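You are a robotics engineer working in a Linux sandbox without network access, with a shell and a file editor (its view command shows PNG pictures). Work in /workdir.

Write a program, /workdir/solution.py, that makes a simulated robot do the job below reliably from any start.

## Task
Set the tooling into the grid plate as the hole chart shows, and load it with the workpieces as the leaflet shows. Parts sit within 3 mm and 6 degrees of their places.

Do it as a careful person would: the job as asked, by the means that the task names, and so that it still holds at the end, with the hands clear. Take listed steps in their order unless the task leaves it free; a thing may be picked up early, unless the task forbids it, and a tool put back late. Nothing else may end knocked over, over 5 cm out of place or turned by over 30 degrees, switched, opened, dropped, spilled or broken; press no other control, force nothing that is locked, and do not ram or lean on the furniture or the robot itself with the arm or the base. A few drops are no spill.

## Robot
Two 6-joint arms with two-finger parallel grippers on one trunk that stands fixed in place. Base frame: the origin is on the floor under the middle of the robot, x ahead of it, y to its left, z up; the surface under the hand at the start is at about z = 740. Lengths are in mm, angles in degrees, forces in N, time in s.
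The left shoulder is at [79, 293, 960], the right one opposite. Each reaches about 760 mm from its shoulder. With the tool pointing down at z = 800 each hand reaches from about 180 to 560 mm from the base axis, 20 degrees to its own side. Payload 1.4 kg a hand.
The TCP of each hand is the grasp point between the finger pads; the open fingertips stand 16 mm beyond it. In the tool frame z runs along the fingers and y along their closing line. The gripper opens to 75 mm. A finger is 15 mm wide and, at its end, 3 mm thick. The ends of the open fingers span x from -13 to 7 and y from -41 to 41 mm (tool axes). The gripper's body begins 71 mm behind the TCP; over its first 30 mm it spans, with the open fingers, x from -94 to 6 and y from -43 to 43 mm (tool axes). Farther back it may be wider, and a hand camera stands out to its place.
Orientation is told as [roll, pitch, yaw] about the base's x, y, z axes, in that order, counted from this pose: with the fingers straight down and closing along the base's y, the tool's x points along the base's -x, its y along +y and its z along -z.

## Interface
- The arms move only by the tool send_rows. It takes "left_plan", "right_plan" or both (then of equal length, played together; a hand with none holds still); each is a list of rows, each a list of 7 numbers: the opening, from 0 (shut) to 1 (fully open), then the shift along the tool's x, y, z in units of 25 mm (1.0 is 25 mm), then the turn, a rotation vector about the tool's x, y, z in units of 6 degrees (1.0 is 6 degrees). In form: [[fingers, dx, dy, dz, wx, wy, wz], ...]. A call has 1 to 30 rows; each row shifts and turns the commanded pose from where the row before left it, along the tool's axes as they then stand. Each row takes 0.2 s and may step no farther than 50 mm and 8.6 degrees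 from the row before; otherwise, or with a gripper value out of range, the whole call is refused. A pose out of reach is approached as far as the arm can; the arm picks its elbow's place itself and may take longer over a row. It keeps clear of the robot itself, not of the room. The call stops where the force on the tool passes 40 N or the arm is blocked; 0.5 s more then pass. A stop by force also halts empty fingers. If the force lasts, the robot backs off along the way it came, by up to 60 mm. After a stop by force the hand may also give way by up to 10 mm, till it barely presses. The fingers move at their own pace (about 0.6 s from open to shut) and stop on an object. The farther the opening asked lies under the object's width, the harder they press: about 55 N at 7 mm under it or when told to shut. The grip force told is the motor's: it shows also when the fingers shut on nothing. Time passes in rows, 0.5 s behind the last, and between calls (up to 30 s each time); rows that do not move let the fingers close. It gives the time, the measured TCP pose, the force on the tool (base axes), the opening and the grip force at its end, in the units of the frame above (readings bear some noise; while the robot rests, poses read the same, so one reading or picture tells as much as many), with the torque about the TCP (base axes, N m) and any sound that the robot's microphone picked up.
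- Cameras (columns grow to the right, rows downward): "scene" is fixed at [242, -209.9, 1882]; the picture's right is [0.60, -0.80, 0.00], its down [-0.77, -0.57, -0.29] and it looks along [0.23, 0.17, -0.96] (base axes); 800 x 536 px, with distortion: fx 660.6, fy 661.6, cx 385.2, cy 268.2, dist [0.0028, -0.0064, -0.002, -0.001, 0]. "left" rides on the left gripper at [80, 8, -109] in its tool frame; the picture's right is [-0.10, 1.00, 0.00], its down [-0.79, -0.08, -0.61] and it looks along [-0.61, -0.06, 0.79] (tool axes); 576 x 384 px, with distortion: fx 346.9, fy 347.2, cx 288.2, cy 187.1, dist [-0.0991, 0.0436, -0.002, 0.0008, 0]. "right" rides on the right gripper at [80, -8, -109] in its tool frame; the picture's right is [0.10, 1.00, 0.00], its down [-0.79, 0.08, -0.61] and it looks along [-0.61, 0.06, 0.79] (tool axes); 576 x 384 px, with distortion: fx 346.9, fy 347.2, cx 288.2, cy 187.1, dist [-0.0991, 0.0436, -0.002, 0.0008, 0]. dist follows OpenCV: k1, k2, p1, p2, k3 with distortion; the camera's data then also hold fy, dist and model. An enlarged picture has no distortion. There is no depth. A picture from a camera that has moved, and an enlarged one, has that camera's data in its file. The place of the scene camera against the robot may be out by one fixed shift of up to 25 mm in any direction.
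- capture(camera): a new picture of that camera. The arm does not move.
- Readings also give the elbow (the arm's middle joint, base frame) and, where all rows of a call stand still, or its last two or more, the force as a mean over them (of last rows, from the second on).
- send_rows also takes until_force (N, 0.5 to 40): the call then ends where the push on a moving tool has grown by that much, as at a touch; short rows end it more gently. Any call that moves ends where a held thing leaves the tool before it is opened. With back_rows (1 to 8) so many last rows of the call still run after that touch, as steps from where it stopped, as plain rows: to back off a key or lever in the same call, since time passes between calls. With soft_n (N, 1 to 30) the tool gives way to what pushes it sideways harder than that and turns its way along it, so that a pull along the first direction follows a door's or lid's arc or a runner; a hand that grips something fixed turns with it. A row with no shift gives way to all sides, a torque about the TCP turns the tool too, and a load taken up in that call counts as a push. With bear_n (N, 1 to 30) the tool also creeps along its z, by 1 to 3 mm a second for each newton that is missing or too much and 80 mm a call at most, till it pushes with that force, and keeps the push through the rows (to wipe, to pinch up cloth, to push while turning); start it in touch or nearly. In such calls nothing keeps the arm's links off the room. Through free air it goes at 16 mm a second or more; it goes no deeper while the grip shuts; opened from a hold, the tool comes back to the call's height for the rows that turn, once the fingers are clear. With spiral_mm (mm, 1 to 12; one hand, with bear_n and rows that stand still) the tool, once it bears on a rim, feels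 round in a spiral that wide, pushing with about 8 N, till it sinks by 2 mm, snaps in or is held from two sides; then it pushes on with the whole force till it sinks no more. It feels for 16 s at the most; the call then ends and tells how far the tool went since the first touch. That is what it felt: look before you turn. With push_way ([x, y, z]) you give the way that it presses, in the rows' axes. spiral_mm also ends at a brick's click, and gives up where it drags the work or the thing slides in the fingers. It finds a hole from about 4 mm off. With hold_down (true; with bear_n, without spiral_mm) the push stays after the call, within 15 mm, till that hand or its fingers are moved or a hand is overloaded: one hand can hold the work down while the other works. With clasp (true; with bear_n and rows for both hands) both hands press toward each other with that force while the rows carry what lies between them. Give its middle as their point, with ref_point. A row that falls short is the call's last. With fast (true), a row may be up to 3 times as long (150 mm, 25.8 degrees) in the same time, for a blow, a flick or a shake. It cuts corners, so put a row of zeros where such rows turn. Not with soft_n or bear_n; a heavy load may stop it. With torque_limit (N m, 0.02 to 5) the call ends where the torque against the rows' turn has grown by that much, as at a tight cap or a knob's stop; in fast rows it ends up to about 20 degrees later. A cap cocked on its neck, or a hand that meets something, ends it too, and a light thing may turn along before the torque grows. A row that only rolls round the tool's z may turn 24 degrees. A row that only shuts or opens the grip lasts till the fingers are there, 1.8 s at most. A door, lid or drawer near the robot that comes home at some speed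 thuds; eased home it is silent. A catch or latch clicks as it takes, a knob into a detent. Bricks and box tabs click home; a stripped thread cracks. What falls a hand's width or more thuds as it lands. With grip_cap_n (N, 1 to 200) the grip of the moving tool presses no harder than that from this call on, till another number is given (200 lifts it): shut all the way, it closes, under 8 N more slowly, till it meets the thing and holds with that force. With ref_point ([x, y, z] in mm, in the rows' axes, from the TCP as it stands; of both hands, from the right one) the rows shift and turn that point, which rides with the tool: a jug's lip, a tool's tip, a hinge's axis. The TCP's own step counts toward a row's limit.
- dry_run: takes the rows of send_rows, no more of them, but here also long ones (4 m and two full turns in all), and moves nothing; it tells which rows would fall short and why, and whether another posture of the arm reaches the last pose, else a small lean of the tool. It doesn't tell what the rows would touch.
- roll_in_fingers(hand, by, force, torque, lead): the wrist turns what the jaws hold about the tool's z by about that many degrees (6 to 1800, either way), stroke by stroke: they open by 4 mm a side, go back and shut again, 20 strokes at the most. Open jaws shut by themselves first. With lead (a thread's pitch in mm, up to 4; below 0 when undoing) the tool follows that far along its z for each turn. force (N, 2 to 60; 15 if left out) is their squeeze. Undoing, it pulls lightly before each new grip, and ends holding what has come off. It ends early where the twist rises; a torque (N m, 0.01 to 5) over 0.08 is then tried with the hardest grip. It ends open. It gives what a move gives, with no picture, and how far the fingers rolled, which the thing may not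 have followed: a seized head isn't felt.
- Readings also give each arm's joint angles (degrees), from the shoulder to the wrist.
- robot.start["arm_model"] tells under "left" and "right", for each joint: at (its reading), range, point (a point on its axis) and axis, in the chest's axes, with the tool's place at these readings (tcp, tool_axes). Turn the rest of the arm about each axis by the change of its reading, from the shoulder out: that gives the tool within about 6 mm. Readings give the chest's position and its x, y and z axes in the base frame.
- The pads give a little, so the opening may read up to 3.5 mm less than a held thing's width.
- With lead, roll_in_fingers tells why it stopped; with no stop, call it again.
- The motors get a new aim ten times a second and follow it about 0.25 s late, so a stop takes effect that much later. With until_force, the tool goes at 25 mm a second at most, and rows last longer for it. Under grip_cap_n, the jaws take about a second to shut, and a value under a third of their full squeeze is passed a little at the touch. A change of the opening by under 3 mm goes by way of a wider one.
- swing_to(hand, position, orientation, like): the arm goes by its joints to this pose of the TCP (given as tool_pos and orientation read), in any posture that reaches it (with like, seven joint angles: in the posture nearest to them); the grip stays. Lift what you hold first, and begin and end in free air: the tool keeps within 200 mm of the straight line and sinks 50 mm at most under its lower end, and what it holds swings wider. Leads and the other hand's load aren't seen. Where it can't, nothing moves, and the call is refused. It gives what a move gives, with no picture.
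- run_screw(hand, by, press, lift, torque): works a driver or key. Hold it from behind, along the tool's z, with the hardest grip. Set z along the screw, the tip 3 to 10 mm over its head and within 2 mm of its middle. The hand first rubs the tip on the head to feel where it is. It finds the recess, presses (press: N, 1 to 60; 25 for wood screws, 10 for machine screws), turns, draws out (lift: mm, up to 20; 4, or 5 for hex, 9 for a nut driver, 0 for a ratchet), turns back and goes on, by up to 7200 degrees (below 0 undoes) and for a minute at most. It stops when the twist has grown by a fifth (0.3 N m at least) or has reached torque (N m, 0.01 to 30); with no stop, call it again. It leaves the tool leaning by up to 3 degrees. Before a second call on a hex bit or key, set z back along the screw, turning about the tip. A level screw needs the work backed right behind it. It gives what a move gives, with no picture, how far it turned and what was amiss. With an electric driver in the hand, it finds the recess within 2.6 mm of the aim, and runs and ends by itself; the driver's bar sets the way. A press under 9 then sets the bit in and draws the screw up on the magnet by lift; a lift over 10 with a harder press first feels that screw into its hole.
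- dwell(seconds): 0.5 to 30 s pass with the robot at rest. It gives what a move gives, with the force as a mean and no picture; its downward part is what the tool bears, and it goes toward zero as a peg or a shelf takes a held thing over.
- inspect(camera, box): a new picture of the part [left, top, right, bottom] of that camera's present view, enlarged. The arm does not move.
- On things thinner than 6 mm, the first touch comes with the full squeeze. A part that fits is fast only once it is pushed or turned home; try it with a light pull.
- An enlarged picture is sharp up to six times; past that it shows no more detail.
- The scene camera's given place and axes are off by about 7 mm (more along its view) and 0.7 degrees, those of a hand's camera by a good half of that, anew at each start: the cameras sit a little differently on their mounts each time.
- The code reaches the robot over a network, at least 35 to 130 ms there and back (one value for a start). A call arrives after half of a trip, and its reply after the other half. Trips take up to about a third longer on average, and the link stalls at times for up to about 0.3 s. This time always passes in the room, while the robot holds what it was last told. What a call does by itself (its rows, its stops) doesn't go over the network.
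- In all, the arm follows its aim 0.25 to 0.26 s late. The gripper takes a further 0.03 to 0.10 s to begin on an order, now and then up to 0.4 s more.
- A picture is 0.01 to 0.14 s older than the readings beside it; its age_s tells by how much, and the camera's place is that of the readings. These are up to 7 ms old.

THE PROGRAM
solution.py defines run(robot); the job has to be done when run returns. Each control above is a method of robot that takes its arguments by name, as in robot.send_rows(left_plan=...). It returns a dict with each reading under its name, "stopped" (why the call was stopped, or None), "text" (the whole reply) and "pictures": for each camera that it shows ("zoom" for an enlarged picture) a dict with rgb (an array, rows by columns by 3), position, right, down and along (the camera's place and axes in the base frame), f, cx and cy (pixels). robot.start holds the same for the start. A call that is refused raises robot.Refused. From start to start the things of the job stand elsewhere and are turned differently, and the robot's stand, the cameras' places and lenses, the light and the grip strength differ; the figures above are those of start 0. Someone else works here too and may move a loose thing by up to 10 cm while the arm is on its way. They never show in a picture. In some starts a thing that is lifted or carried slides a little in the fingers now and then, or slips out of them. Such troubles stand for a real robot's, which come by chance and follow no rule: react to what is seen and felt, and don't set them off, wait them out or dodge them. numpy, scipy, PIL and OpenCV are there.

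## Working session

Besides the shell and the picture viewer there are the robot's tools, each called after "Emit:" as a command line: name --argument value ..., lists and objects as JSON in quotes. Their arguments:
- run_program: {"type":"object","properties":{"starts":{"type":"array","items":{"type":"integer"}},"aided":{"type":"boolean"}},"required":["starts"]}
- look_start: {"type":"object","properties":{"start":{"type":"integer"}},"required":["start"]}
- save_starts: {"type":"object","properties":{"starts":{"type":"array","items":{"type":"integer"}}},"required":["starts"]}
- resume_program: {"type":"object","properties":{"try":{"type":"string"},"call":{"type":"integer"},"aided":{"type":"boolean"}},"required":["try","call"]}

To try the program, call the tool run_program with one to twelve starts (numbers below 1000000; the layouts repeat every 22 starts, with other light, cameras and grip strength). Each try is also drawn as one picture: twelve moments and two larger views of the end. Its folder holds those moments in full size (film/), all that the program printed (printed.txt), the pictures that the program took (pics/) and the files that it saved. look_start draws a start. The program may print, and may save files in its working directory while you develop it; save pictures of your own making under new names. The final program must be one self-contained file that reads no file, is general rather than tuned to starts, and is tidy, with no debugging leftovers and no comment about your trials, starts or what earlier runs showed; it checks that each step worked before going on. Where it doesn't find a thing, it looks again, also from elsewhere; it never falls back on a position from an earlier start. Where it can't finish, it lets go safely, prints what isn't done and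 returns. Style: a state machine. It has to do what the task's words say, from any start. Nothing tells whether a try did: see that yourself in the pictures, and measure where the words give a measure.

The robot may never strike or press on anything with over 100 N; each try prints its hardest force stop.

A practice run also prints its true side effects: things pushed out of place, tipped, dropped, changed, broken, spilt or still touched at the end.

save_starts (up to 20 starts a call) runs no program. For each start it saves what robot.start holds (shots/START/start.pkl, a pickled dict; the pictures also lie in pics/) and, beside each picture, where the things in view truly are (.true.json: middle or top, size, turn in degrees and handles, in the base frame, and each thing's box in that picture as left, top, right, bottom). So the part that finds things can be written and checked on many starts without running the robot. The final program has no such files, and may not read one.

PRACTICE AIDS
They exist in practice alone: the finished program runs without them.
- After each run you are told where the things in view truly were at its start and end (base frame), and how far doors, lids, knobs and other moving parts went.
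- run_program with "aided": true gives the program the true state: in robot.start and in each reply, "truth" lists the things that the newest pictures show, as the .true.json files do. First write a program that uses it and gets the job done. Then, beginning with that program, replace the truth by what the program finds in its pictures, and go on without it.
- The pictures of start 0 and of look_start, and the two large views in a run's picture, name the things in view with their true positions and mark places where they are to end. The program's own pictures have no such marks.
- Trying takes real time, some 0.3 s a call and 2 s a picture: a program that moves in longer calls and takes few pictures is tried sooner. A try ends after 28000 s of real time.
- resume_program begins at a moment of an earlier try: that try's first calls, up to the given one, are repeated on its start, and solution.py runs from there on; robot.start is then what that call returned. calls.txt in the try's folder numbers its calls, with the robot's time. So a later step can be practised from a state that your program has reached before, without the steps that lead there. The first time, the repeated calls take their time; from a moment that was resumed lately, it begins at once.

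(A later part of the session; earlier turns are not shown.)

View /tmp/m.png

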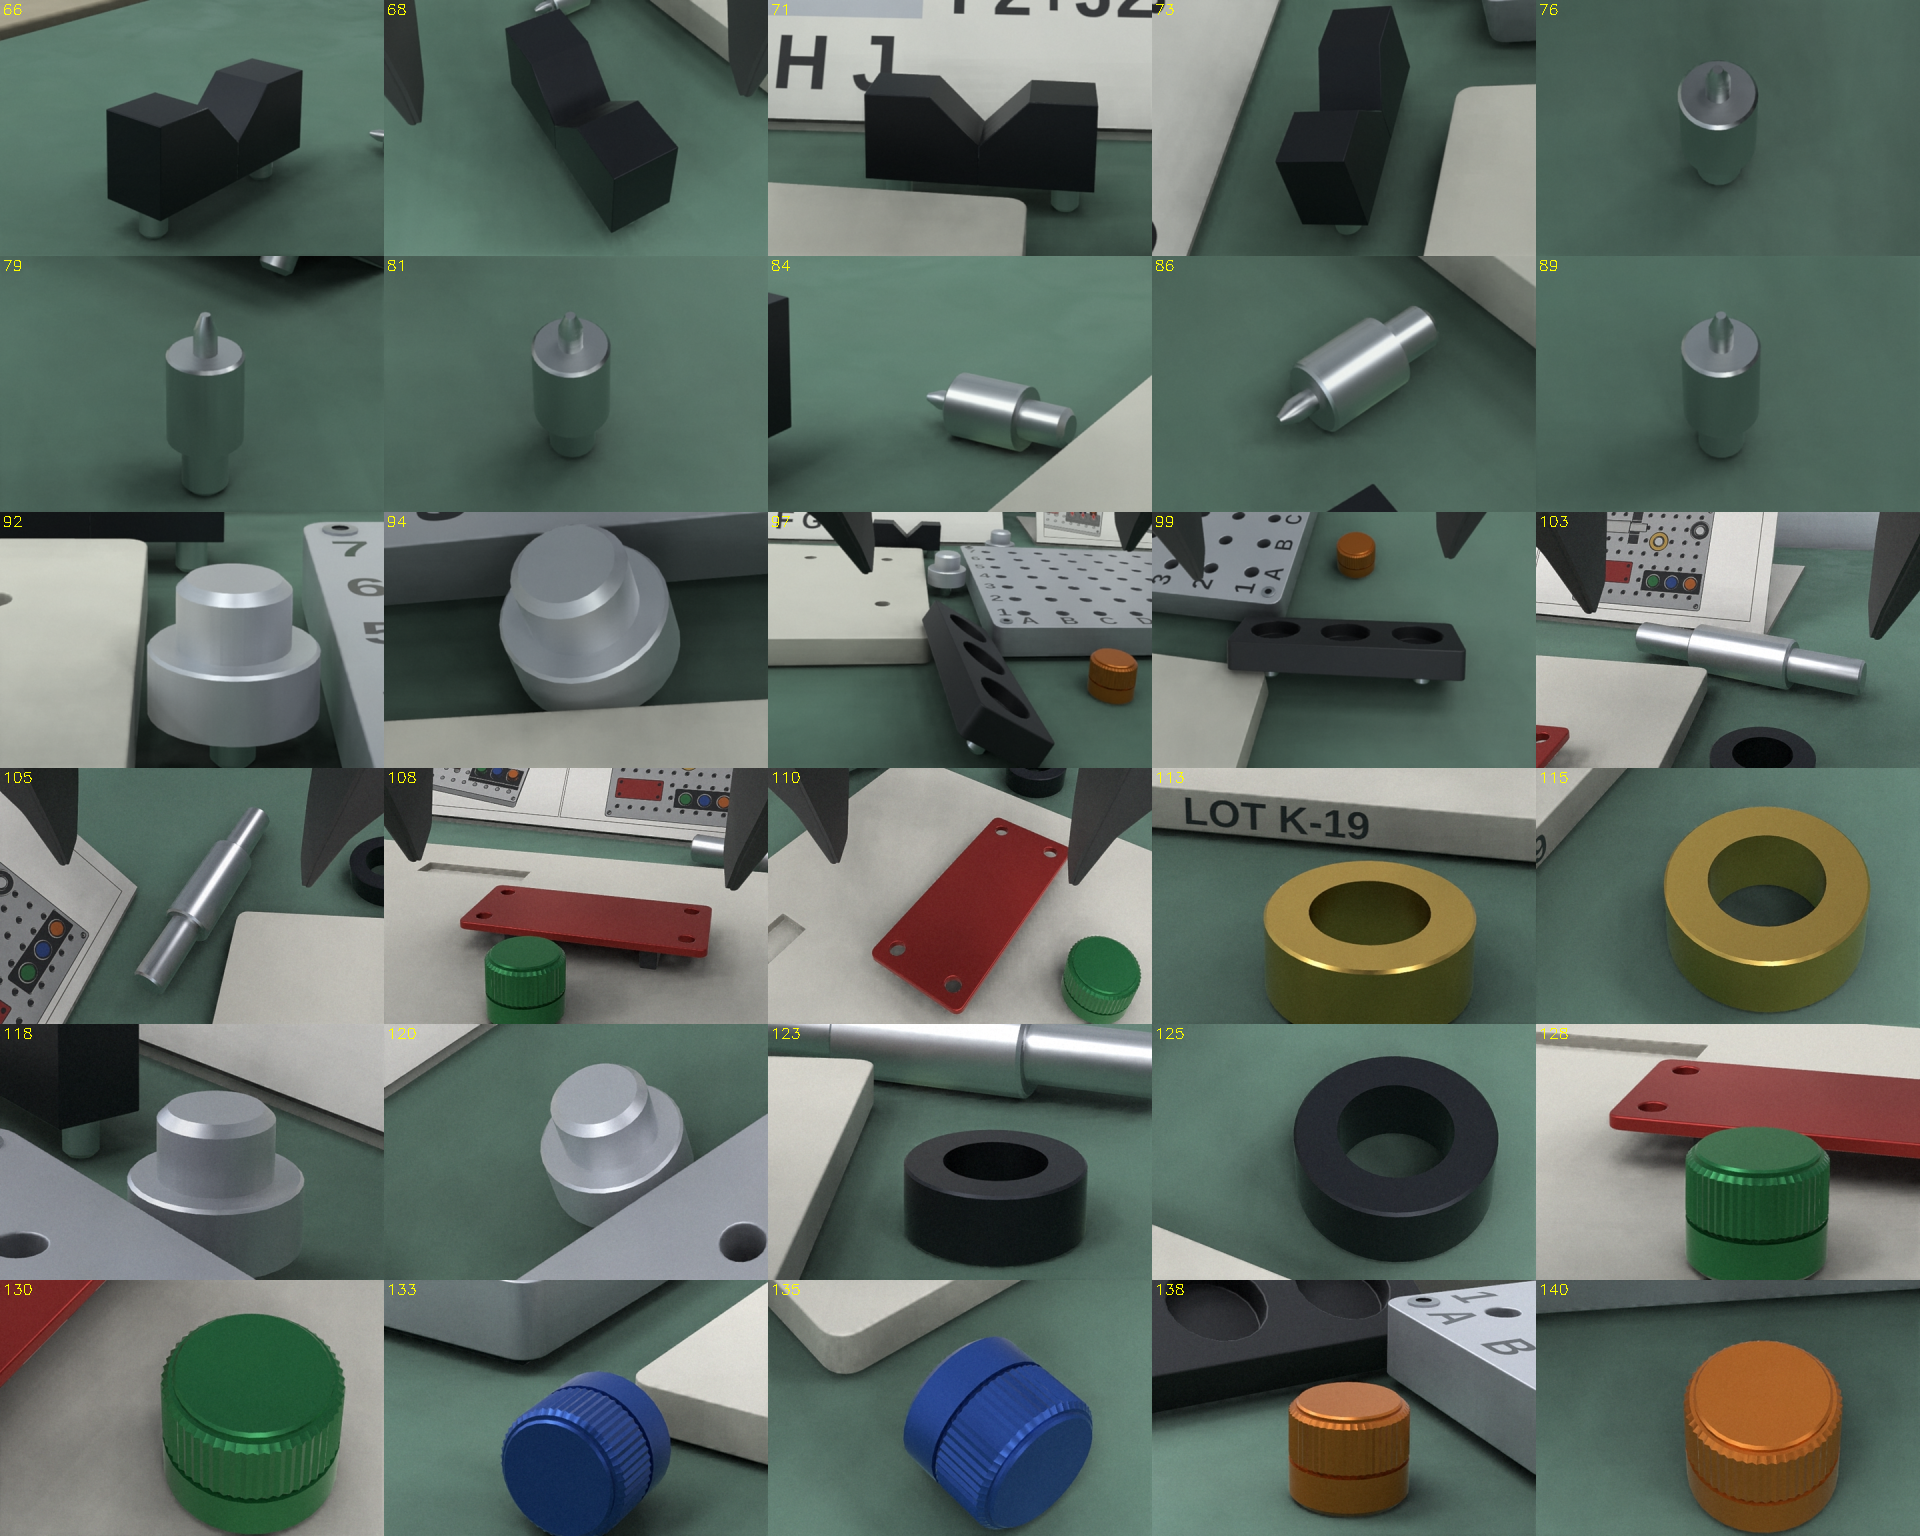

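```bash
cd /workdir && ls && wc -l src/* dev/*
```

```text
__pycache__
dev
pics
runs
shots
solution.py
src
start0
  247 src/a_core.py
  131 src/c_view.py
  140 src/e_arm.py
   18 dev/a3.py
   11 dev/a3b.py
   92 dev/base.py
   40 dev/boot.py
    3 dev/build.sh
   31 dev/cal1.py
   32 dev/cal2.py
   40 dev/cal3.py
   15 dev/e1.py
   26 dev/e2.py
   31 dev/e3.py
   32 dev/e4.py
   16 dev/e5.py
   16 dev/ld.py
    7 dev/mont.py
   77 dev/plate0.py
   16 dev/rec.py
   23 dev/t_cal.py
    8 dev/tab.py
 1052 total
```

```bash
cd /workdir && cat src/a_core.py src/c_view.py
```

```text
"""Set the tooling into the grid plate and load it with the workpieces.

All geometry is kept in the plate's frame: the origin is on the table under the
middle of the plate, x runs along the rising row numbers, y toward column A and
z up.  Lengths are in mm and angles in degrees.  The plate's holes calibrate the
arms and cameras; parts are found by fitting their outlines to several pictures.
"""
import itertools

import cv2
import numpy as np
from scipy.spatial import ConvexHull, cKDTree
from scipy.spatial.transform import Rotation

cv2.setNumThreads(1)

# ---------------------------------------------------------------- rigid motions

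EX, EY, EZ = np.eye(3)


def unit(v):
    v = np.asarray(v, float)
    return v / np.maximum(np.linalg.norm(v, axis=-1, keepdims=True), 1e-12)


def norm(v):
    return np.linalg.norm(v, axis=-1)


def axis_turn(axis, degrees):
    angle = np.radians(degrees)
    i, j = (axis + 1) % 3, (axis + 2) % 3
    R = np.zeros(np.shape(angle) + (3, 3))
    R[..., axis, axis] = 1
    R[..., i, i] = R[..., j, j] = np.cos(angle)
    R[..., j, i] = np.sin(angle)
    R[..., i, j] = -R[..., j, i]
    return R


def rx(degrees):
    return axis_turn(0, degrees)


def ry(degrees):
    return axis_turn(1, degrees)


def rz(degrees):
    return axis_turn(2, degrees)


def turn(vector):
    """Rotation matrix of a rotation vector."""
    return Rotation.from_rotvec(np.array(vector, float), degrees=True).as_matrix()


def turn_vector(R):
    return Rotation.from_matrix(R).as_rotvec(degrees=True)


def angle_between(a, b):
    return np.degrees(np.arccos(np.clip(np.sum(unit(a) * unit(b), -1), -1, 1)))


def turn_onto(a, b):
    """The shortest rotation that takes direction a to direction b."""
    return turn(unit(np.cross(a, b) + 1e-9 * EX) * angle_between(a, b))


def heading(v):
    return np.degrees(np.arctan2(v[..., 1], v[..., 0]))


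def pose(R=np.eye(3), p=(0, 0, 0)):
    p = np.asarray(p, float)
    T = np.zeros(np.broadcast_shapes(R.shape[:-2], p.shape[:-1]) + (4, 4))
    T[..., :3, :3], T[..., :3, 3], T[..., 3, 3] = R, p, 1
    return T


def inverse(T):
    R = np.swapaxes(T[..., :3, :3], -1, -2)
    return pose(R, -(R @ T[..., :3, 3:])[..., 0])


def apply(T, points):
    points = np.asarray(points, float)
    if points.ndim == 1:
        return T[..., :3, :3] @ points + T[..., :3, 3]
    return points @ np.swapaxes(T[..., :3, :3], -1, -2) + T[..., None, :3, 3]


def shifted(T, step):
    return pose(T[..., :3, :3], T[..., :3, 3] + step)


def nudged(T, twist):
    """T shifted by twist[:3] and turned about its own origin by twist[3:]."""
    return pose(turn(twist[3:]) @ T[:3, :3], T[:3, 3] + twist[:3])


def difference(A, B):
    """The twist that takes pose B to pose A."""
    R = A[..., :3, :3] @ np.swapaxes(B[..., :3, :3], -1, -2)
    return np.concatenate([A[..., :3, 3] - B[..., :3, 3], turn_vector(R)], -1)


def grid(*values):
    """All combinations of the given values, one flat array for each argument."""
    return [a.ravel().astype(float) for a in np.meshgrid(*values, indexing="ij")]


# ------------------------------------------------------------------- kinematics
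# An arm's frame lies on its first axis at shoulder height.  Its six angles are
# zero with the upper arm upright, the forearm ahead and the fingers down.

DOWN = np.diag([-1.0, 1.0, -1.0])
SHOULDER, UPPER_ARM = np.array([20.0, 0, 0]), np.array([0, 0, 264.0])
FOREARM, WRIST = np.array([245.0, 0, 60.05]), np.array([0, 0, -74.05])
HAND = np.array([-44.0, 0, -166.27])
LOWEST = np.array([-140, -80, -68, -174, -84, -114.0])
HIGHEST = np.array([140, 112, 80, -5, 84, 114.0])


def chain(q):
    """Tool pose, and a point on each joint's axis with that axis, for angles q."""
    R1 = rz(q[..., 0])
    R2 = R1 @ ry(q[..., 1])
    R3 = R2 @ ry(q[..., 2])
    R4 = R3 @ ry(q[..., 3])
    R5 = R4 @ rx(q[..., 4])
    R6 = R5 @ rz(q[..., 5])
    shoulder = R1 @ SHOULDER
    elbow = shoulder + R2 @ UPPER_ARM
    wrist = elbow + R3 @ FOREARM
    hand = wrist + R4 @ WRIST
    points = np.stack([0 * hand, shoulder, elbow, wrist, hand, hand], -2)
    axes = np.stack([R1[..., 2], R1[..., 1], R1[..., 1], R1[..., 1], R4[..., 0], R5[..., 2]], -2)
    return pose(R6 @ DOWN, hand + R6 @ HAND), points, axes


def forward(q):
    return chain(q)[0]


def jacobian(q, at=None):
    """Twist of the tool (or of the point at, riding on it) per degree of each joint."""
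    T, points, axes = chain(q)
    at = T[:3, 3] if at is None else at
    return np.vstack([np.radians(np.cross(axes, at - points)).T, axes.T])


def backward(T):
    """Joint angles for tool poses; a pose that is too far gives a straight elbow."""
    R = T[..., :3, :3] @ DOWN
    hand = T[..., :3, 3] - R @ HAND
    q1 = heading(hand)
    R = rz(-q1) @ R
    pitch = np.degrees(np.arctan2(R[..., 0, 2], R[..., 2, 2]))
    q5 = np.degrees(np.arcsin(np.clip(-R[..., 1, 2], -1, 1)))
    q6 = np.degrees(np.arctan2(R[..., 1, 0], R[..., 1, 1]))
    wrist = (rz(-q1) @ hand[..., None])[..., 0] - ry(pitch) @ WRIST - SHOULDER
    a, b = norm(UPPER_ARM), norm(FOREARM)
    bend = np.arccos(np.clip((norm(wrist) ** 2 - a * a - b * b) / (2 * a * b), -1, 1))
    q2 = np.degrees(np.arctan2(wrist[..., 0], wrist[..., 2])
                    - np.arctan2(b * np.sin(bend), a + b * np.cos(bend)))
    q3 = np.degrees(bend - np.arctan2(FOREARM[0], FOREARM[2]))
    return np.stack([q1, q2, q3, pitch - q2 - q3, q5, q6], -1)


def joint_room(q):
    """Degrees left to the nearest joint limit."""
    return np.minimum(q - LOWEST, HIGHEST - q).min(-1)


def weight_torque(q):
    """Rough torque (N m) of the arm's own weight about each joint."""
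    T, p, axes = chain(q)
    masses = [(1.5, (p[..., 1, :] + p[..., 2, :]) / 2), (1.0, (p[..., 2, :] + p[..., 3, :]) / 2),
              (0.5, (p[..., 3, :] + p[..., 4, :]) / 2), (0.4, apply(T, [-44, 0, -131])),
              (0.7, apply(T, [-44, 0, -90]))]
    torque = np.zeros(q.shape)
    for last, (mass, at) in enumerate(masses, 2):
        lever = at[..., None, :] - p
        moment = lever[..., 0] * axes[..., 1] - lever[..., 1] * axes[..., 0]
        torque[..., :last] += 9.81e-3 * mass * moment[..., :last]
    return torque


class Calibration:
    """Where a hand and its camera truly are, given the angles that the motors read."""

    PLAY = np.array([0.15, 0.03, 0.0, 0.0, 0.09, 0.05])
    SAG = np.array([0, 0.04, 0.03, 0.3, 0.6, 0])
    WOBBLE = np.array([0.04, 0.025, 0.025, 0.03, 0.04, 0.03])
    # Expected size of each error: base pose, joint zeros, sag, camera mount.
    SPREAD = np.array([30, 30, 15, 1, 1.5, 3, 1, 2, 2, 3, 3, 3,
                       1e-3, 0.03, 0.03, 0.1, 0.2, 1e-3, 3, 3, 4, 0.3, 0.3, 0.3])

    def __init__(self, base, mount):
        self.given_base, self.given_mount = base, mount
        self.samples = []
        self.use(np.zeros(len(self.SPREAD)))

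    def use(self, errors):
        self.errors = errors
        self.base = nudged(self.given_base, errors[:6])
        self.zeros, self.sag = errors[6:12], self.SAG + errors[12:18]
        self.mount = nudged(self.given_mount, errors[18:])

    def bent(self, q):
        return self.zeros + self.sag * weight_torque(q)

    def tool(self, q):
        return self.base @ forward(q + self.bent(q))

    def angles(self, T):
        q = backward(inverse(self.base) @ T)
        return q - self.bent(q - self.zeros)

    def camera_spread(self, q, wobble):
        """Covariance of the camera's pose where each joint may be off by wobble."""
        J = jacobian(q, (forward(q) @ self.mount)[:3, 3]) * wobble
        J = np.kron(np.eye(2), self.base[:3, :3]) @ J
        return J @ J.T + np.diag([0.1] * 3 + [0.015] * 3) ** 2

    def learn(self, q, camera, covariance):
        """Add a camera pose measured on the plate and fit the errors anew."""
        spread = covariance + self.camera_spread(q, self.WOBBLE)
        self.samples.append((q, camera, np.linalg.inv(np.linalg.cholesky(spread))))
        angles, cameras, whiten = map(np.array, zip(*self.samples))

        def misfit(errors):
            self.use(errors)
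            return (whiten @ difference(self.tool(angles) @ self.mount, cameras)[..., None])[..., 0]

        errors = self.errors
        for round_ in range(3):
            r = misfit(errors)
            trust = 1 / np.sqrt(1 + min(round_, 1) * (norm(r)[:, None] / 6) ** 2)
            J = np.stack([((misfit(errors + 1e-3 * step) - r) * trust).ravel() * 1e3
                          for step in np.diag(self.SPREAD)], 1)
            pull = J.T @ (r * trust).ravel() + errors / self.SPREAD
            errors = errors - self.SPREAD * np.linalg.solve(J.T @ J + np.eye(len(errors)), pull)
        return norm(misfit(errors))
from a_core import *  # dev
# --------------------------------------------------------------------- pictures

PITCH, PLATE_TOP, HOLE_RADIUS = 25.0, 15.0, 4.3
HOLES = np.array([[(row - 3) * PITCH, (4 - column) * PITCH, PLATE_TOP]
                  for row in range(7) for column in range(9)])


def reported_pose(picture):
    axes = np.array([picture["right"], picture["down"], picture["along"]]).T
    return pose(Rotation.from_matrix(axes).as_matrix(), picture["position"])


class View:
    """A picture without distortion, and the pose of the camera that took it."""

    def __init__(self, picture, camera, T):
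        self.rgb = np.ascontiguousarray(picture["rgb"], np.uint8)
        self.f, self.middle = picture["f"], np.array([picture["cx"], picture["cy"]])
        self.size = np.array(self.rgb.shape[1::-1])
        self.camera, self.T = camera, T

    @property
    def eye(self):
        return self.T[:3, 3]

    def depth(self, points):
        return (points - self.eye) @ self.T[:3, 2]

    def project(self, points):
        local = (points - self.eye) @ self.T[:3, :3]
        return self.middle + self.f * local[..., :2] / np.maximum(local[..., 2:], 1.0)

    def contains(self, pixels, border=2):
        return ((pixels >= border) & (pixels <= self.size - 1 - border)).all(-1)

    def rays(self, pixels):
        flat = (pixels - self.middle) / self.f
        return flat @ self.T[:3, :2].T + self.T[:3, 2]

    def at_height(self, pixels, z):
        rays = self.rays(pixels)
        return self.eye + rays * (z - self.eye[2]) / np.minimum(rays[..., 2:], -1e-3)


def dark_spots(view):
    """Middles (pixels) of the dark round spots that have the size of the plate's holes."""
    grey = cv2.GaussianBlur(view.rgb.astype(np.float32).mean(2), (0, 0), 0.7)
    light = grey / (1 + cv2.morphologyEx(grey, cv2.MORPH_CLOSE, np.ones((41, 41), np.uint8)))
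    count, labels, boxes, _ = cv2.connectedComponentsWithStats((light < 0.66).astype(np.uint8))
    spots = []
    for label, (x, y, w, h, area) in enumerate(boxes):
        if area < 6 or max(w, h) > 45 or not view.contains(np.array([[x, y], [x + w, y + h]])).all():
            continue
        window = np.s_[y - 2:y + h + 2, x - 2:x + w + 2]
        near = cv2.dilate((labels[window] == label).astype(np.uint8), np.ones((3, 3), np.uint8))
        m = cv2.moments(np.clip((0.82 - light[window]) / 0.25, 0, 1) * near)
        spread = np.array([[m["mu20"], m["mu11"]], [m["mu11"], m["mu02"]]]) / m["m00"]
        middle = np.array([m["m10"], m["m01"]]) / m["m00"] + [x - 2, y - 2]
        flat = view.at_height(middle + [[0, 0], [1, 0], [0, 1]], PLATE_TOP)[:, :2]
        scale = (flat[1:] - flat[0]).T
        across = 4 * np.sqrt(np.abs(np.linalg.eigvalsh(scale @ spread @ scale.T)))
        filled = m["m00"] / (4 * np.pi * np.sqrt(abs(np.linalg.det(spread))) + 1e-9)
        if filled > 0.88 and across[0] > 5.5 and across[1] < 13:
            spots.append(middle)
    return np.array(spots).reshape(-1, 2)


def largest_lattice(points):
    """The largest square lattice of the plate's pitch among points: {cell: index}."""
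    tree, best = cKDTree(points), {}
    around = np.array(list(itertools.product((-1, 0, 1), repeat=2)))
    for seed, point in enumerate(points):
        step = points[tree.query(point, 2)[1][-1] % len(points)] - point
        if seed in best.values() or not 0.75 < norm(step) / PITCH < 1.2:
            continue
        axes = rz((heading(step) + 45) % 90 - 45)[:2, :2] * PITCH
        gaps, nearest = tree.query(point + around @ axes.T)
        cells = {tuple(c): i for c, gap, i in zip(around, gaps, nearest) if gap < 8}
        for _ in range(9):
            if len(cells) < 7:
                break
            H = cv2.findHomography(np.array(list(cells), float), points[list(cells.values())])[0]
            if H is None:
                break
            wider = np.unique((np.array(list(cells))[:, None] + around).reshape(-1, 2), axis=0)
            gaps, nearest = tree.query(cv2.perspectiveTransform(wider[None].astype(float), H)[0])
            cells = {tuple(c): i for c, gap, i in zip(wider, gaps, nearest) if gap < 1.6}
        best = max(best, cells, key=len)
    return best


def pixel_motion(view, points, about):
    """How points move in the picture per unit of their twist about a given point."""
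    local = (points - view.eye) @ view.T[:3, :3]
    shift = view.T[:3, :2].T - local[:, :2, None] / local[:, 2, None, None] * view.T[:3, 2]
    shift = shift * view.f / local[:, 2, None, None]
    return np.concatenate([shift, np.radians(np.cross((points - about)[:, None], shift))], -1)


def locate_by_lattice(view, trusted):
    """Camera pose and its covariance from the plate's holes, or None.

    Which hole is which follows from the lattice's extent or, if the view's pose is
    trusted, from that pose.
    """
    spots = dark_spots(view)
    flat = view.at_height(spots, PLATE_TOP)[:, :2]
    cells = largest_lattice(flat) if len(spots) >= 20 else {}
    if len(cells) < 20:
        return None
    index, used = np.array(list(cells)), list(cells.values())
    if (np.ptp(index, axis=0) == [6, 8]).all():
        index = index - index.min(0) - [3, 4]
    else:
        offset = (flat[used] / PITCH - index).mean(0)
        index = index + np.round(offset)
        if not trusted or abs(offset - np.round(offset)).max() > 0.3 or (abs(index) > [3, 4]).any():
            return None
    holes = np.column_stack([index * PITCH, np.full(len(index), PLATE_TOP)])
    M = cv2.estimateAffinePartial2D(flat[used], index * PITCH, method=cv2.LMEDS)[0]
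    view.T = pose(rz(heading(M[:, 0])), [*M[:, 2], 0]) @ view.T
    upward = view.T[2, :3]
    for round_ in range(10):
        miss = spots[used] - view.project(holes)
        trust = 1 / (1 + (round_ > 4) * (norm(miss) / 0.3) ** 2)
        J = -(pixel_motion(view, holes, view.eye) * trust[:, None, None]).reshape(-1, 6)
        view.T = nudged(view.T, np.linalg.lstsq(J, (miss * trust[:, None]).ravel(), rcond=None)[0])
    if np.median(norm(miss)) > 0.5 or angle_between(upward, view.T[2, :3]) > 15:
        return None
    return view.T, np.linalg.inv(J.T @ J) * 0.15 ** 2
```

```bash
cd /workdir && cat src/e_arm.py dev/rec.py dev/boot.py dev/ld.py dev/e5.py dev/build.sh
```

```text
from c_view import *  # dev
# ------------------------------------------------------------------------- arms

FULL_OPENING, TABLE_HEIGHT = 75.0, 740.0


class Stopped(Exception):
    """A move ended before its last row."""


class Arm:
    """One arm: its readings, its commanded pose and its moves through joint space."""

    FRICTION = np.array([0.3, 1.1, -0.8, 0.7, 0.65, 0.6])

    def __init__(self, rig, side):
        self.rig, self.side = rig, side
        self.sign = 1 if side == "left" else -1
        start = rig.robot.start
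        self.origin = np.array(start["chest position"]) + [*start["arm_model"][side]["point"][0][:2], 0]
        self.q, self.slack, self.grip = None, np.zeros(6), FULL_OPENING
        self.read(start)
        self.aim = self.reading
        mount = inverse(shifted(self.reading, self.origin)) @ reported_pose(start["pictures"][side])
        self.model = Calibration(pose(p=self.origin - TABLE_HEIGHT * EZ), mount)
        self.parked = np.array([80.0 * self.sign, 0, 20, -20, 0, 0])

    def read(self, reply):
        """Take over the readings; joint angles and tool pose refine each other."""
        def value(name):
            return np.array(reply[f"{self.side}_{name}"], float)

        R = Rotation.from_euler("xyz", value("orientation"), degrees=True).as_matrix()
        self.reading = pose(R @ DOWN, value("tool_pos") - self.origin)
        q = np.delete(value("joint angles"), 2) - [0, 0, 90, 90, 90, 0]
        q *= [-self.sign, 1, 1, 1, self.sign, self.sign]
        weight = np.repeat([0.4, 1, 1], [3, 3, 6])
        miss = np.concatenate([difference(self.reading, forward(q)), np.zeros(6)])
        q += np.linalg.lstsq(np.vstack([jacobian(q), np.eye(6)]) * weight[:, None], miss * weight,
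                             rcond=None)[0]
        if self.q is not None:
            self.slack = np.clip(self.slack + self.q - q, -Calibration.PLAY, Calibration.PLAY)
        self.q, self.opening, self.force = q, float(value("opening")), value("ft_force")

    @property
    def tool(self):
        return self.model.tool(self.q + self.slack)

    @property
    def commanded(self):
        return backward(self.aim)

    def play(self, postures, **options):
        """Command one posture after the other, a row each."""
        rows = []
        for T in forward(np.array(postures)):
            step = inverse(self.aim) @ T
            shift, twist = step[:3, 3].round(1), turn_vector(step[:3, :3]).round(2)
            self.aim = self.aim @ pose(turn(twist), shift)
            rows.append([float(x) for x in (self.grip / FULL_OPENING, *shift / 25, *twist / 6)])
        for first in range(0, len(rows), 30):
            reply = self.rig.call("send_rows", **{f"{self.side}_plan": rows[first:first + 30]}, **options)
            if reply["stopped"]:
                self.aim = self.reading
                raise Stopped(reply["stopped"])

    def steps(self, waypoints, speed=40.0):
        """Postures for rows that pass through the waypoints at speed mm a row."""
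        postures = [self.commanded]
        for q in waypoints:
            line = np.linspace(postures[-1], q, 13)
            T = forward(line)
            move = difference(T[1:], T[:-1]) * 12
            count = max(norm(move[:, :3]).max() / speed, norm(move[:, 3:]).max() / min(8, speed / 2), 1)
            postures += list(np.linspace(postures[-1], q, int(np.ceil(count)) + 1)[1:])
        return postures[1:]

    def move(self, *waypoints, speed=40.0):
        self.play(self.steps(waypoints, speed) + [waypoints[-1]])

    def anchor(self):
        """Set the commanded pose absolutely, which ends the drift of relative rows."""
        angles = Rotation.from_matrix(self.aim[:3, :3] @ DOWN).as_euler("xyz", degrees=True).round(1)
        position = (self.aim[:3, 3] + self.origin).round(1)
        self.rig.call("swing_to", hand=self.side, position=position.tolist(), orientation=angles.tolist())
        self.aim = pose(Rotation.from_euler("xyz", angles, degrees=True).as_matrix() @ DOWN,
                        position - self.origin)

    def set_grip(self, opening, **options):
        self.grip = float(np.clip(opening, 0, FULL_OPENING))
        self.play([self.commanded], **options)


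class Rig:
    """The robot's two arms and three cameras."""

    def __init__(self, robot):
        self.robot = robot
        self.arms = {side: Arm(self, side) for side in ("left", "right")}
        self.scene_camera = shifted(reported_pose(robot.start["pictures"]["scene"]), -TABLE_HEIGHT * EZ)

    def call(self, control, **arguments):
        reply = getattr(self.robot, control)(**arguments)
        for arm in self.arms.values():
            arm.read(reply)
        return reply

    def other(self, arm):
        return self.arms["right" if arm.side == "left" else "left"]

    def move_frame(self, T):
        self.scene_camera = T @ self.scene_camera
        for arm in self.arms.values():
            arm.model = Calibration(T @ arm.model.base, arm.model.mount)

    def camera_pose(self, camera):
        arm = self.arms.get(camera)
        return arm.tool @ arm.model.mount if arm else self.scene_camera

    def look(self, camera, points=None, margin=0.0):
        """A picture of the whole view, or one enlarged to the points with a margin (mm)."""
        whole = View(self.robot.start["pictures"][camera], camera, self.camera_pose(camera))
        middle, half = whole.size / 2, whole.size / 2
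        if points is not None:
            points = np.reshape(points, (-1, 3))
            pad = (margin * whole.f / np.maximum(whole.depth(points), 30))[:, None]
            low, high = (whole.project(points) - pad).min(0), (whole.project(points) + pad).max(0)
            half = half * np.clip(((high - low) / whole.size).max(), 1 / 6, 1)
            flat = ((low + high) / 2 - whole.middle) / whole.f
            bulge = self.robot.start["pictures"][camera]["dist"][0] * min(flat @ flat, 0.7)
            middle = np.clip(whole.middle + flat * whole.f * (1 + bulge), half, whole.size - half)
        box = np.concatenate([middle - half, middle + half]).round().astype(int).tolist()
        return View(self.robot.inspect(camera=camera, box=box)["pictures"]["zoom"], camera, whole.T)


def looking_at(arm, target, azimuth, elevation, distance, lift=12.0, roll=0.0):
    """Tool poses whose camera sees target, lift degrees off its axis, away from the fingers."""
    R = rz(azimuth) @ ry(elevation)
    axes = R @ rx(roll) @ ry(-np.asarray(lift)) @ np.array([[0, 0, 1], [1, 0, 0], [0, 1, 0.0]])
    return pose(axes, target - R[..., 0] * np.asarray(distance)[..., None]) @ inverse(arm.model.mount)
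import pickle,time,traceback
np.set_printoptions(precision=2,suppress=True,linewidth=200)
class Rec:
    def __init__(s,robot):
        global REC;REC=s
        s.r=robot;s.start=robot.start;s.Refused=robot.Refused;s.f=open('log.pkl','wb');s.n=0;s.truth=robot.start.get('truth');s.t=0;s.put('start',{},robot.start)
    def put(s,name,kw,r,dt=0):
        s.truth=r.get('truth',s.truth);s.t=r.get('time_s',s.t);s.last=r
        r=dict(r);r['pictures']={c:{k:v for k,v in p.items() if k!='rgb'} for c,p in r.get('pictures',{}).items()}
        pickle.dump((s.n,name,kw,r,dt),s.f);s.f.flush();s.n+=1
    def note(s,**kw):
        pickle.dump((s.n-1,'note',kw,{},0),s.f);s.f.flush()
    def __getattr__(s,name):
        def f(**kw):
            t=time.time();r=getattr(s.r,name)(**kw);s.put(name,kw,r,time.time()-t);return r
        return f
def boot(robot,n=14):
    rig=Rig(Rec(robot))
    for a in rig.arms.values(): a.move(a.parked)
    for y in (0,150,-150):
        v=rig.look('scene',[[x,y+d,15] for x in(400,700) for d in(-200,200)]);T0=v.T
        f=locate_by_lattice(v,False)
        if f: break
    M=f[0]@inverse(T0);c=apply(inverse(M),[0,0,15]);c=T0[:3,3]+(c-T0[:3,3])*(15-T0[2,3])/(c[2]-T0[2,3])
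    F=inverse(pose(rz(-heading(M[:3,0])),[c[0],c[1],0]));rig.move_frame(F);rig.scene_camera=f[0];REC.note(view=f[0],tag='scene')
    print('plate',c,heading(M[:3,0]),difference(f[0],F@T0),np.sqrt(np.diag(f[1])))
    for a in rig.arms.values():
        az,el,di,ro,li=grid(np.arange(-110,111,10),[35,45,55,65,75],[200,260,320,400,480],[-30,0,30],[5,14])
        done=[]
        for k in range(n):
            T=looking_at(a,np.array([0,0,15.]),az,el,di,li,ro);q=a.model.angles(T)
            _,P,_=chain(q);P=apply(a.model.base,P.reshape(-1,3)).reshape(-1,6,3)
            ok=(joint_room(q)>0)&(T[:,2,3]>90)&(T[:,0,3]<60)&(P[:,4,0]<70)&(P[:,4,2]>150)&(norm((T[:,:2,3]-a.model.base[:2,3]))>220)&(T[:,0,3]-a.model.base[0,3]>150)&(a.sign*(a.model.base[1,3]-T[:,1,3])<420)
            if len(a.model.samples)<2: ok&=(di>=320)&(li>10)&(ro==0)
            sc=np.array([1.5,1,1,1,1,.7])
            i=np.argmax(np.where(ok,np.min([norm((q-d)*sc) for d in done],0) if done else -abs(q[:,4:]).sum(1),-1e9));done.append(q[i])
            up=lambda q:q-[0,15,0,0,0,0]
            a.move(up(a.commanded),up(q[i]),q[i]);v=rig.look(a.side,HOLES,50 if k<4 else 20);T0=v.T
            f=locate_by_lattice(v,len(a.model.samples)>=4)
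            if f:
                REC.note(view=f[0],tag='cal',cov=f[1],q=a.q+a.slack,h=a.side)
                r=a.model.learn(a.q+a.slack,*f);print(a.side,q[i].round(),difference(f[0]@inverse(a.model.mount),T0@inverse(a.model.mount)),r[-1].round(1))
            else: print('no plate',q[i])
        print(a.model.errors,r)
        a.move(up(a.commanded),a.parked)
    L,R=(rig.arms[s].model.base[:3,3] for s in('left','right'))
    rig.F=pose(rz(heading(L-R)-90),[*(L+R)[:2]/2,0])@pose(p=[-60,0,-740])
    REC.note(tag='models',F=rig.F,m={s:dict(a.model.__dict__) for s,a in rig.arms.items()})
    return rig
def best_look(a,X,az,el,di,li=(12,),zmin=45):
    az,el,di,li,ro=grid(az,el,di,li,[0,-20,20])
    T=looking_at(a,X,az,el,di,li,ro);q=a.model.angles(T);C=T@a.model.mount
    ok=(joint_room(q)>0)&(T[:,2,3]>zmin+15)&(C[:,2,3]>zmin+15)&(T[:,0,3]<110)&(apply(T,[-44,0,-166])[:,0]<80)&(norm((T[:,:2,3]-a.model.base[:2,3]))>220)&(C[:,0,3]-a.model.base[0,3]>110)&(a.sign*(a.model.base[1,3]-T[:,1,3])<420)
    if not ok.any(): return None
    return q[np.argmin(np.where(ok,np.arange(len(ok)),1e9))]
def hop(a,q,d=14): a.move(a.commanded-[0,d,0,0,0,0],q-[0,d,0,0,0,0],q)
import sys;sys.path.insert(0,'/workdir/dev');sys.path.insert(0,'/workdir/src')
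import base,pickle
from c_view import *
def views(run,tags=None):
    L=base.load(run);out=[];last=None
    for e in L:
        if e[1]=='inspect': last=e
        if e[1]=='note' and 'view' in e[2] and (tags is None or e[2].get('tag') in tags):
            v=View(base.pic(run,last),last[2]['camera'],e[2]['view']);v.note=e[2];v.n=last[0];out.append(v)
    return out
def mont(ims,cols,size=None,out='/tmp/m.png',labels=None):
    size=size or ims[0].shape[1::-1]
    ims=[cv2.resize(np.ascontiguousarray(i),size,interpolation=cv2.INTER_AREA) for i in ims]
    for k,i in enumerate(ims): cv2.putText(i,str(labels[k] if labels else k),(2,14),0,.5,(255,255,0),1)
    while len(ims)%cols: ims.append(0*ims[0])
    cv2.imwrite(out,np.vstack([np.hstack(ims[i:i+cols]) for i in range(0,len(ims),cols)])[...,::-1])
def run(robot):
    rig=boot(robot);L,R=rig.arms['left'],rig.arms['right']
    for a in (L,R):
        for t in robot.start['truth']:
            X=apply(rig.F,t['centre'])
            if (t['centre'][1]>0)!=(a is L): continue
            v=rig.look('scene',X,45);REC.note(view=v.T,tag='part',t=t,X=X)
            az0=heading(X-a.model.base[:3,3])
            for az,el in ((az0+np.array([30,15,45,0]),[20,25,30]),(az0-np.array([40,25,55,10]),[50,45,40,60,35])):
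                q=best_look(a,X,az,el,[180,210,240,280],li=(8,0))
                if q is None: print('no look',t['name']);continue
                hop(a,q);v=rig.look(a.side,X,max(t['size'])*.5+4);REC.note(view=v.T,tag='part',t=t,X=X)
        a.move(a.commanded-[0,14,0,0,0,0],a.parked)
    for y in (-330,0,330):
        v=rig.look('scene',[[x,y+d,0] for x in(-150,250) for d in(-200,200)]);REC.note(view=v.T,tag='wide')
    print(REC.t)
#!/bin/bash
# usage: build.sh file...   (concatenate, dropping '# dev' lines)
cd /workdir; for f in "$@"; do grep -v '  # dev$' $f; echo; echo; done > solution.py; python -m py_compile solution.py
```

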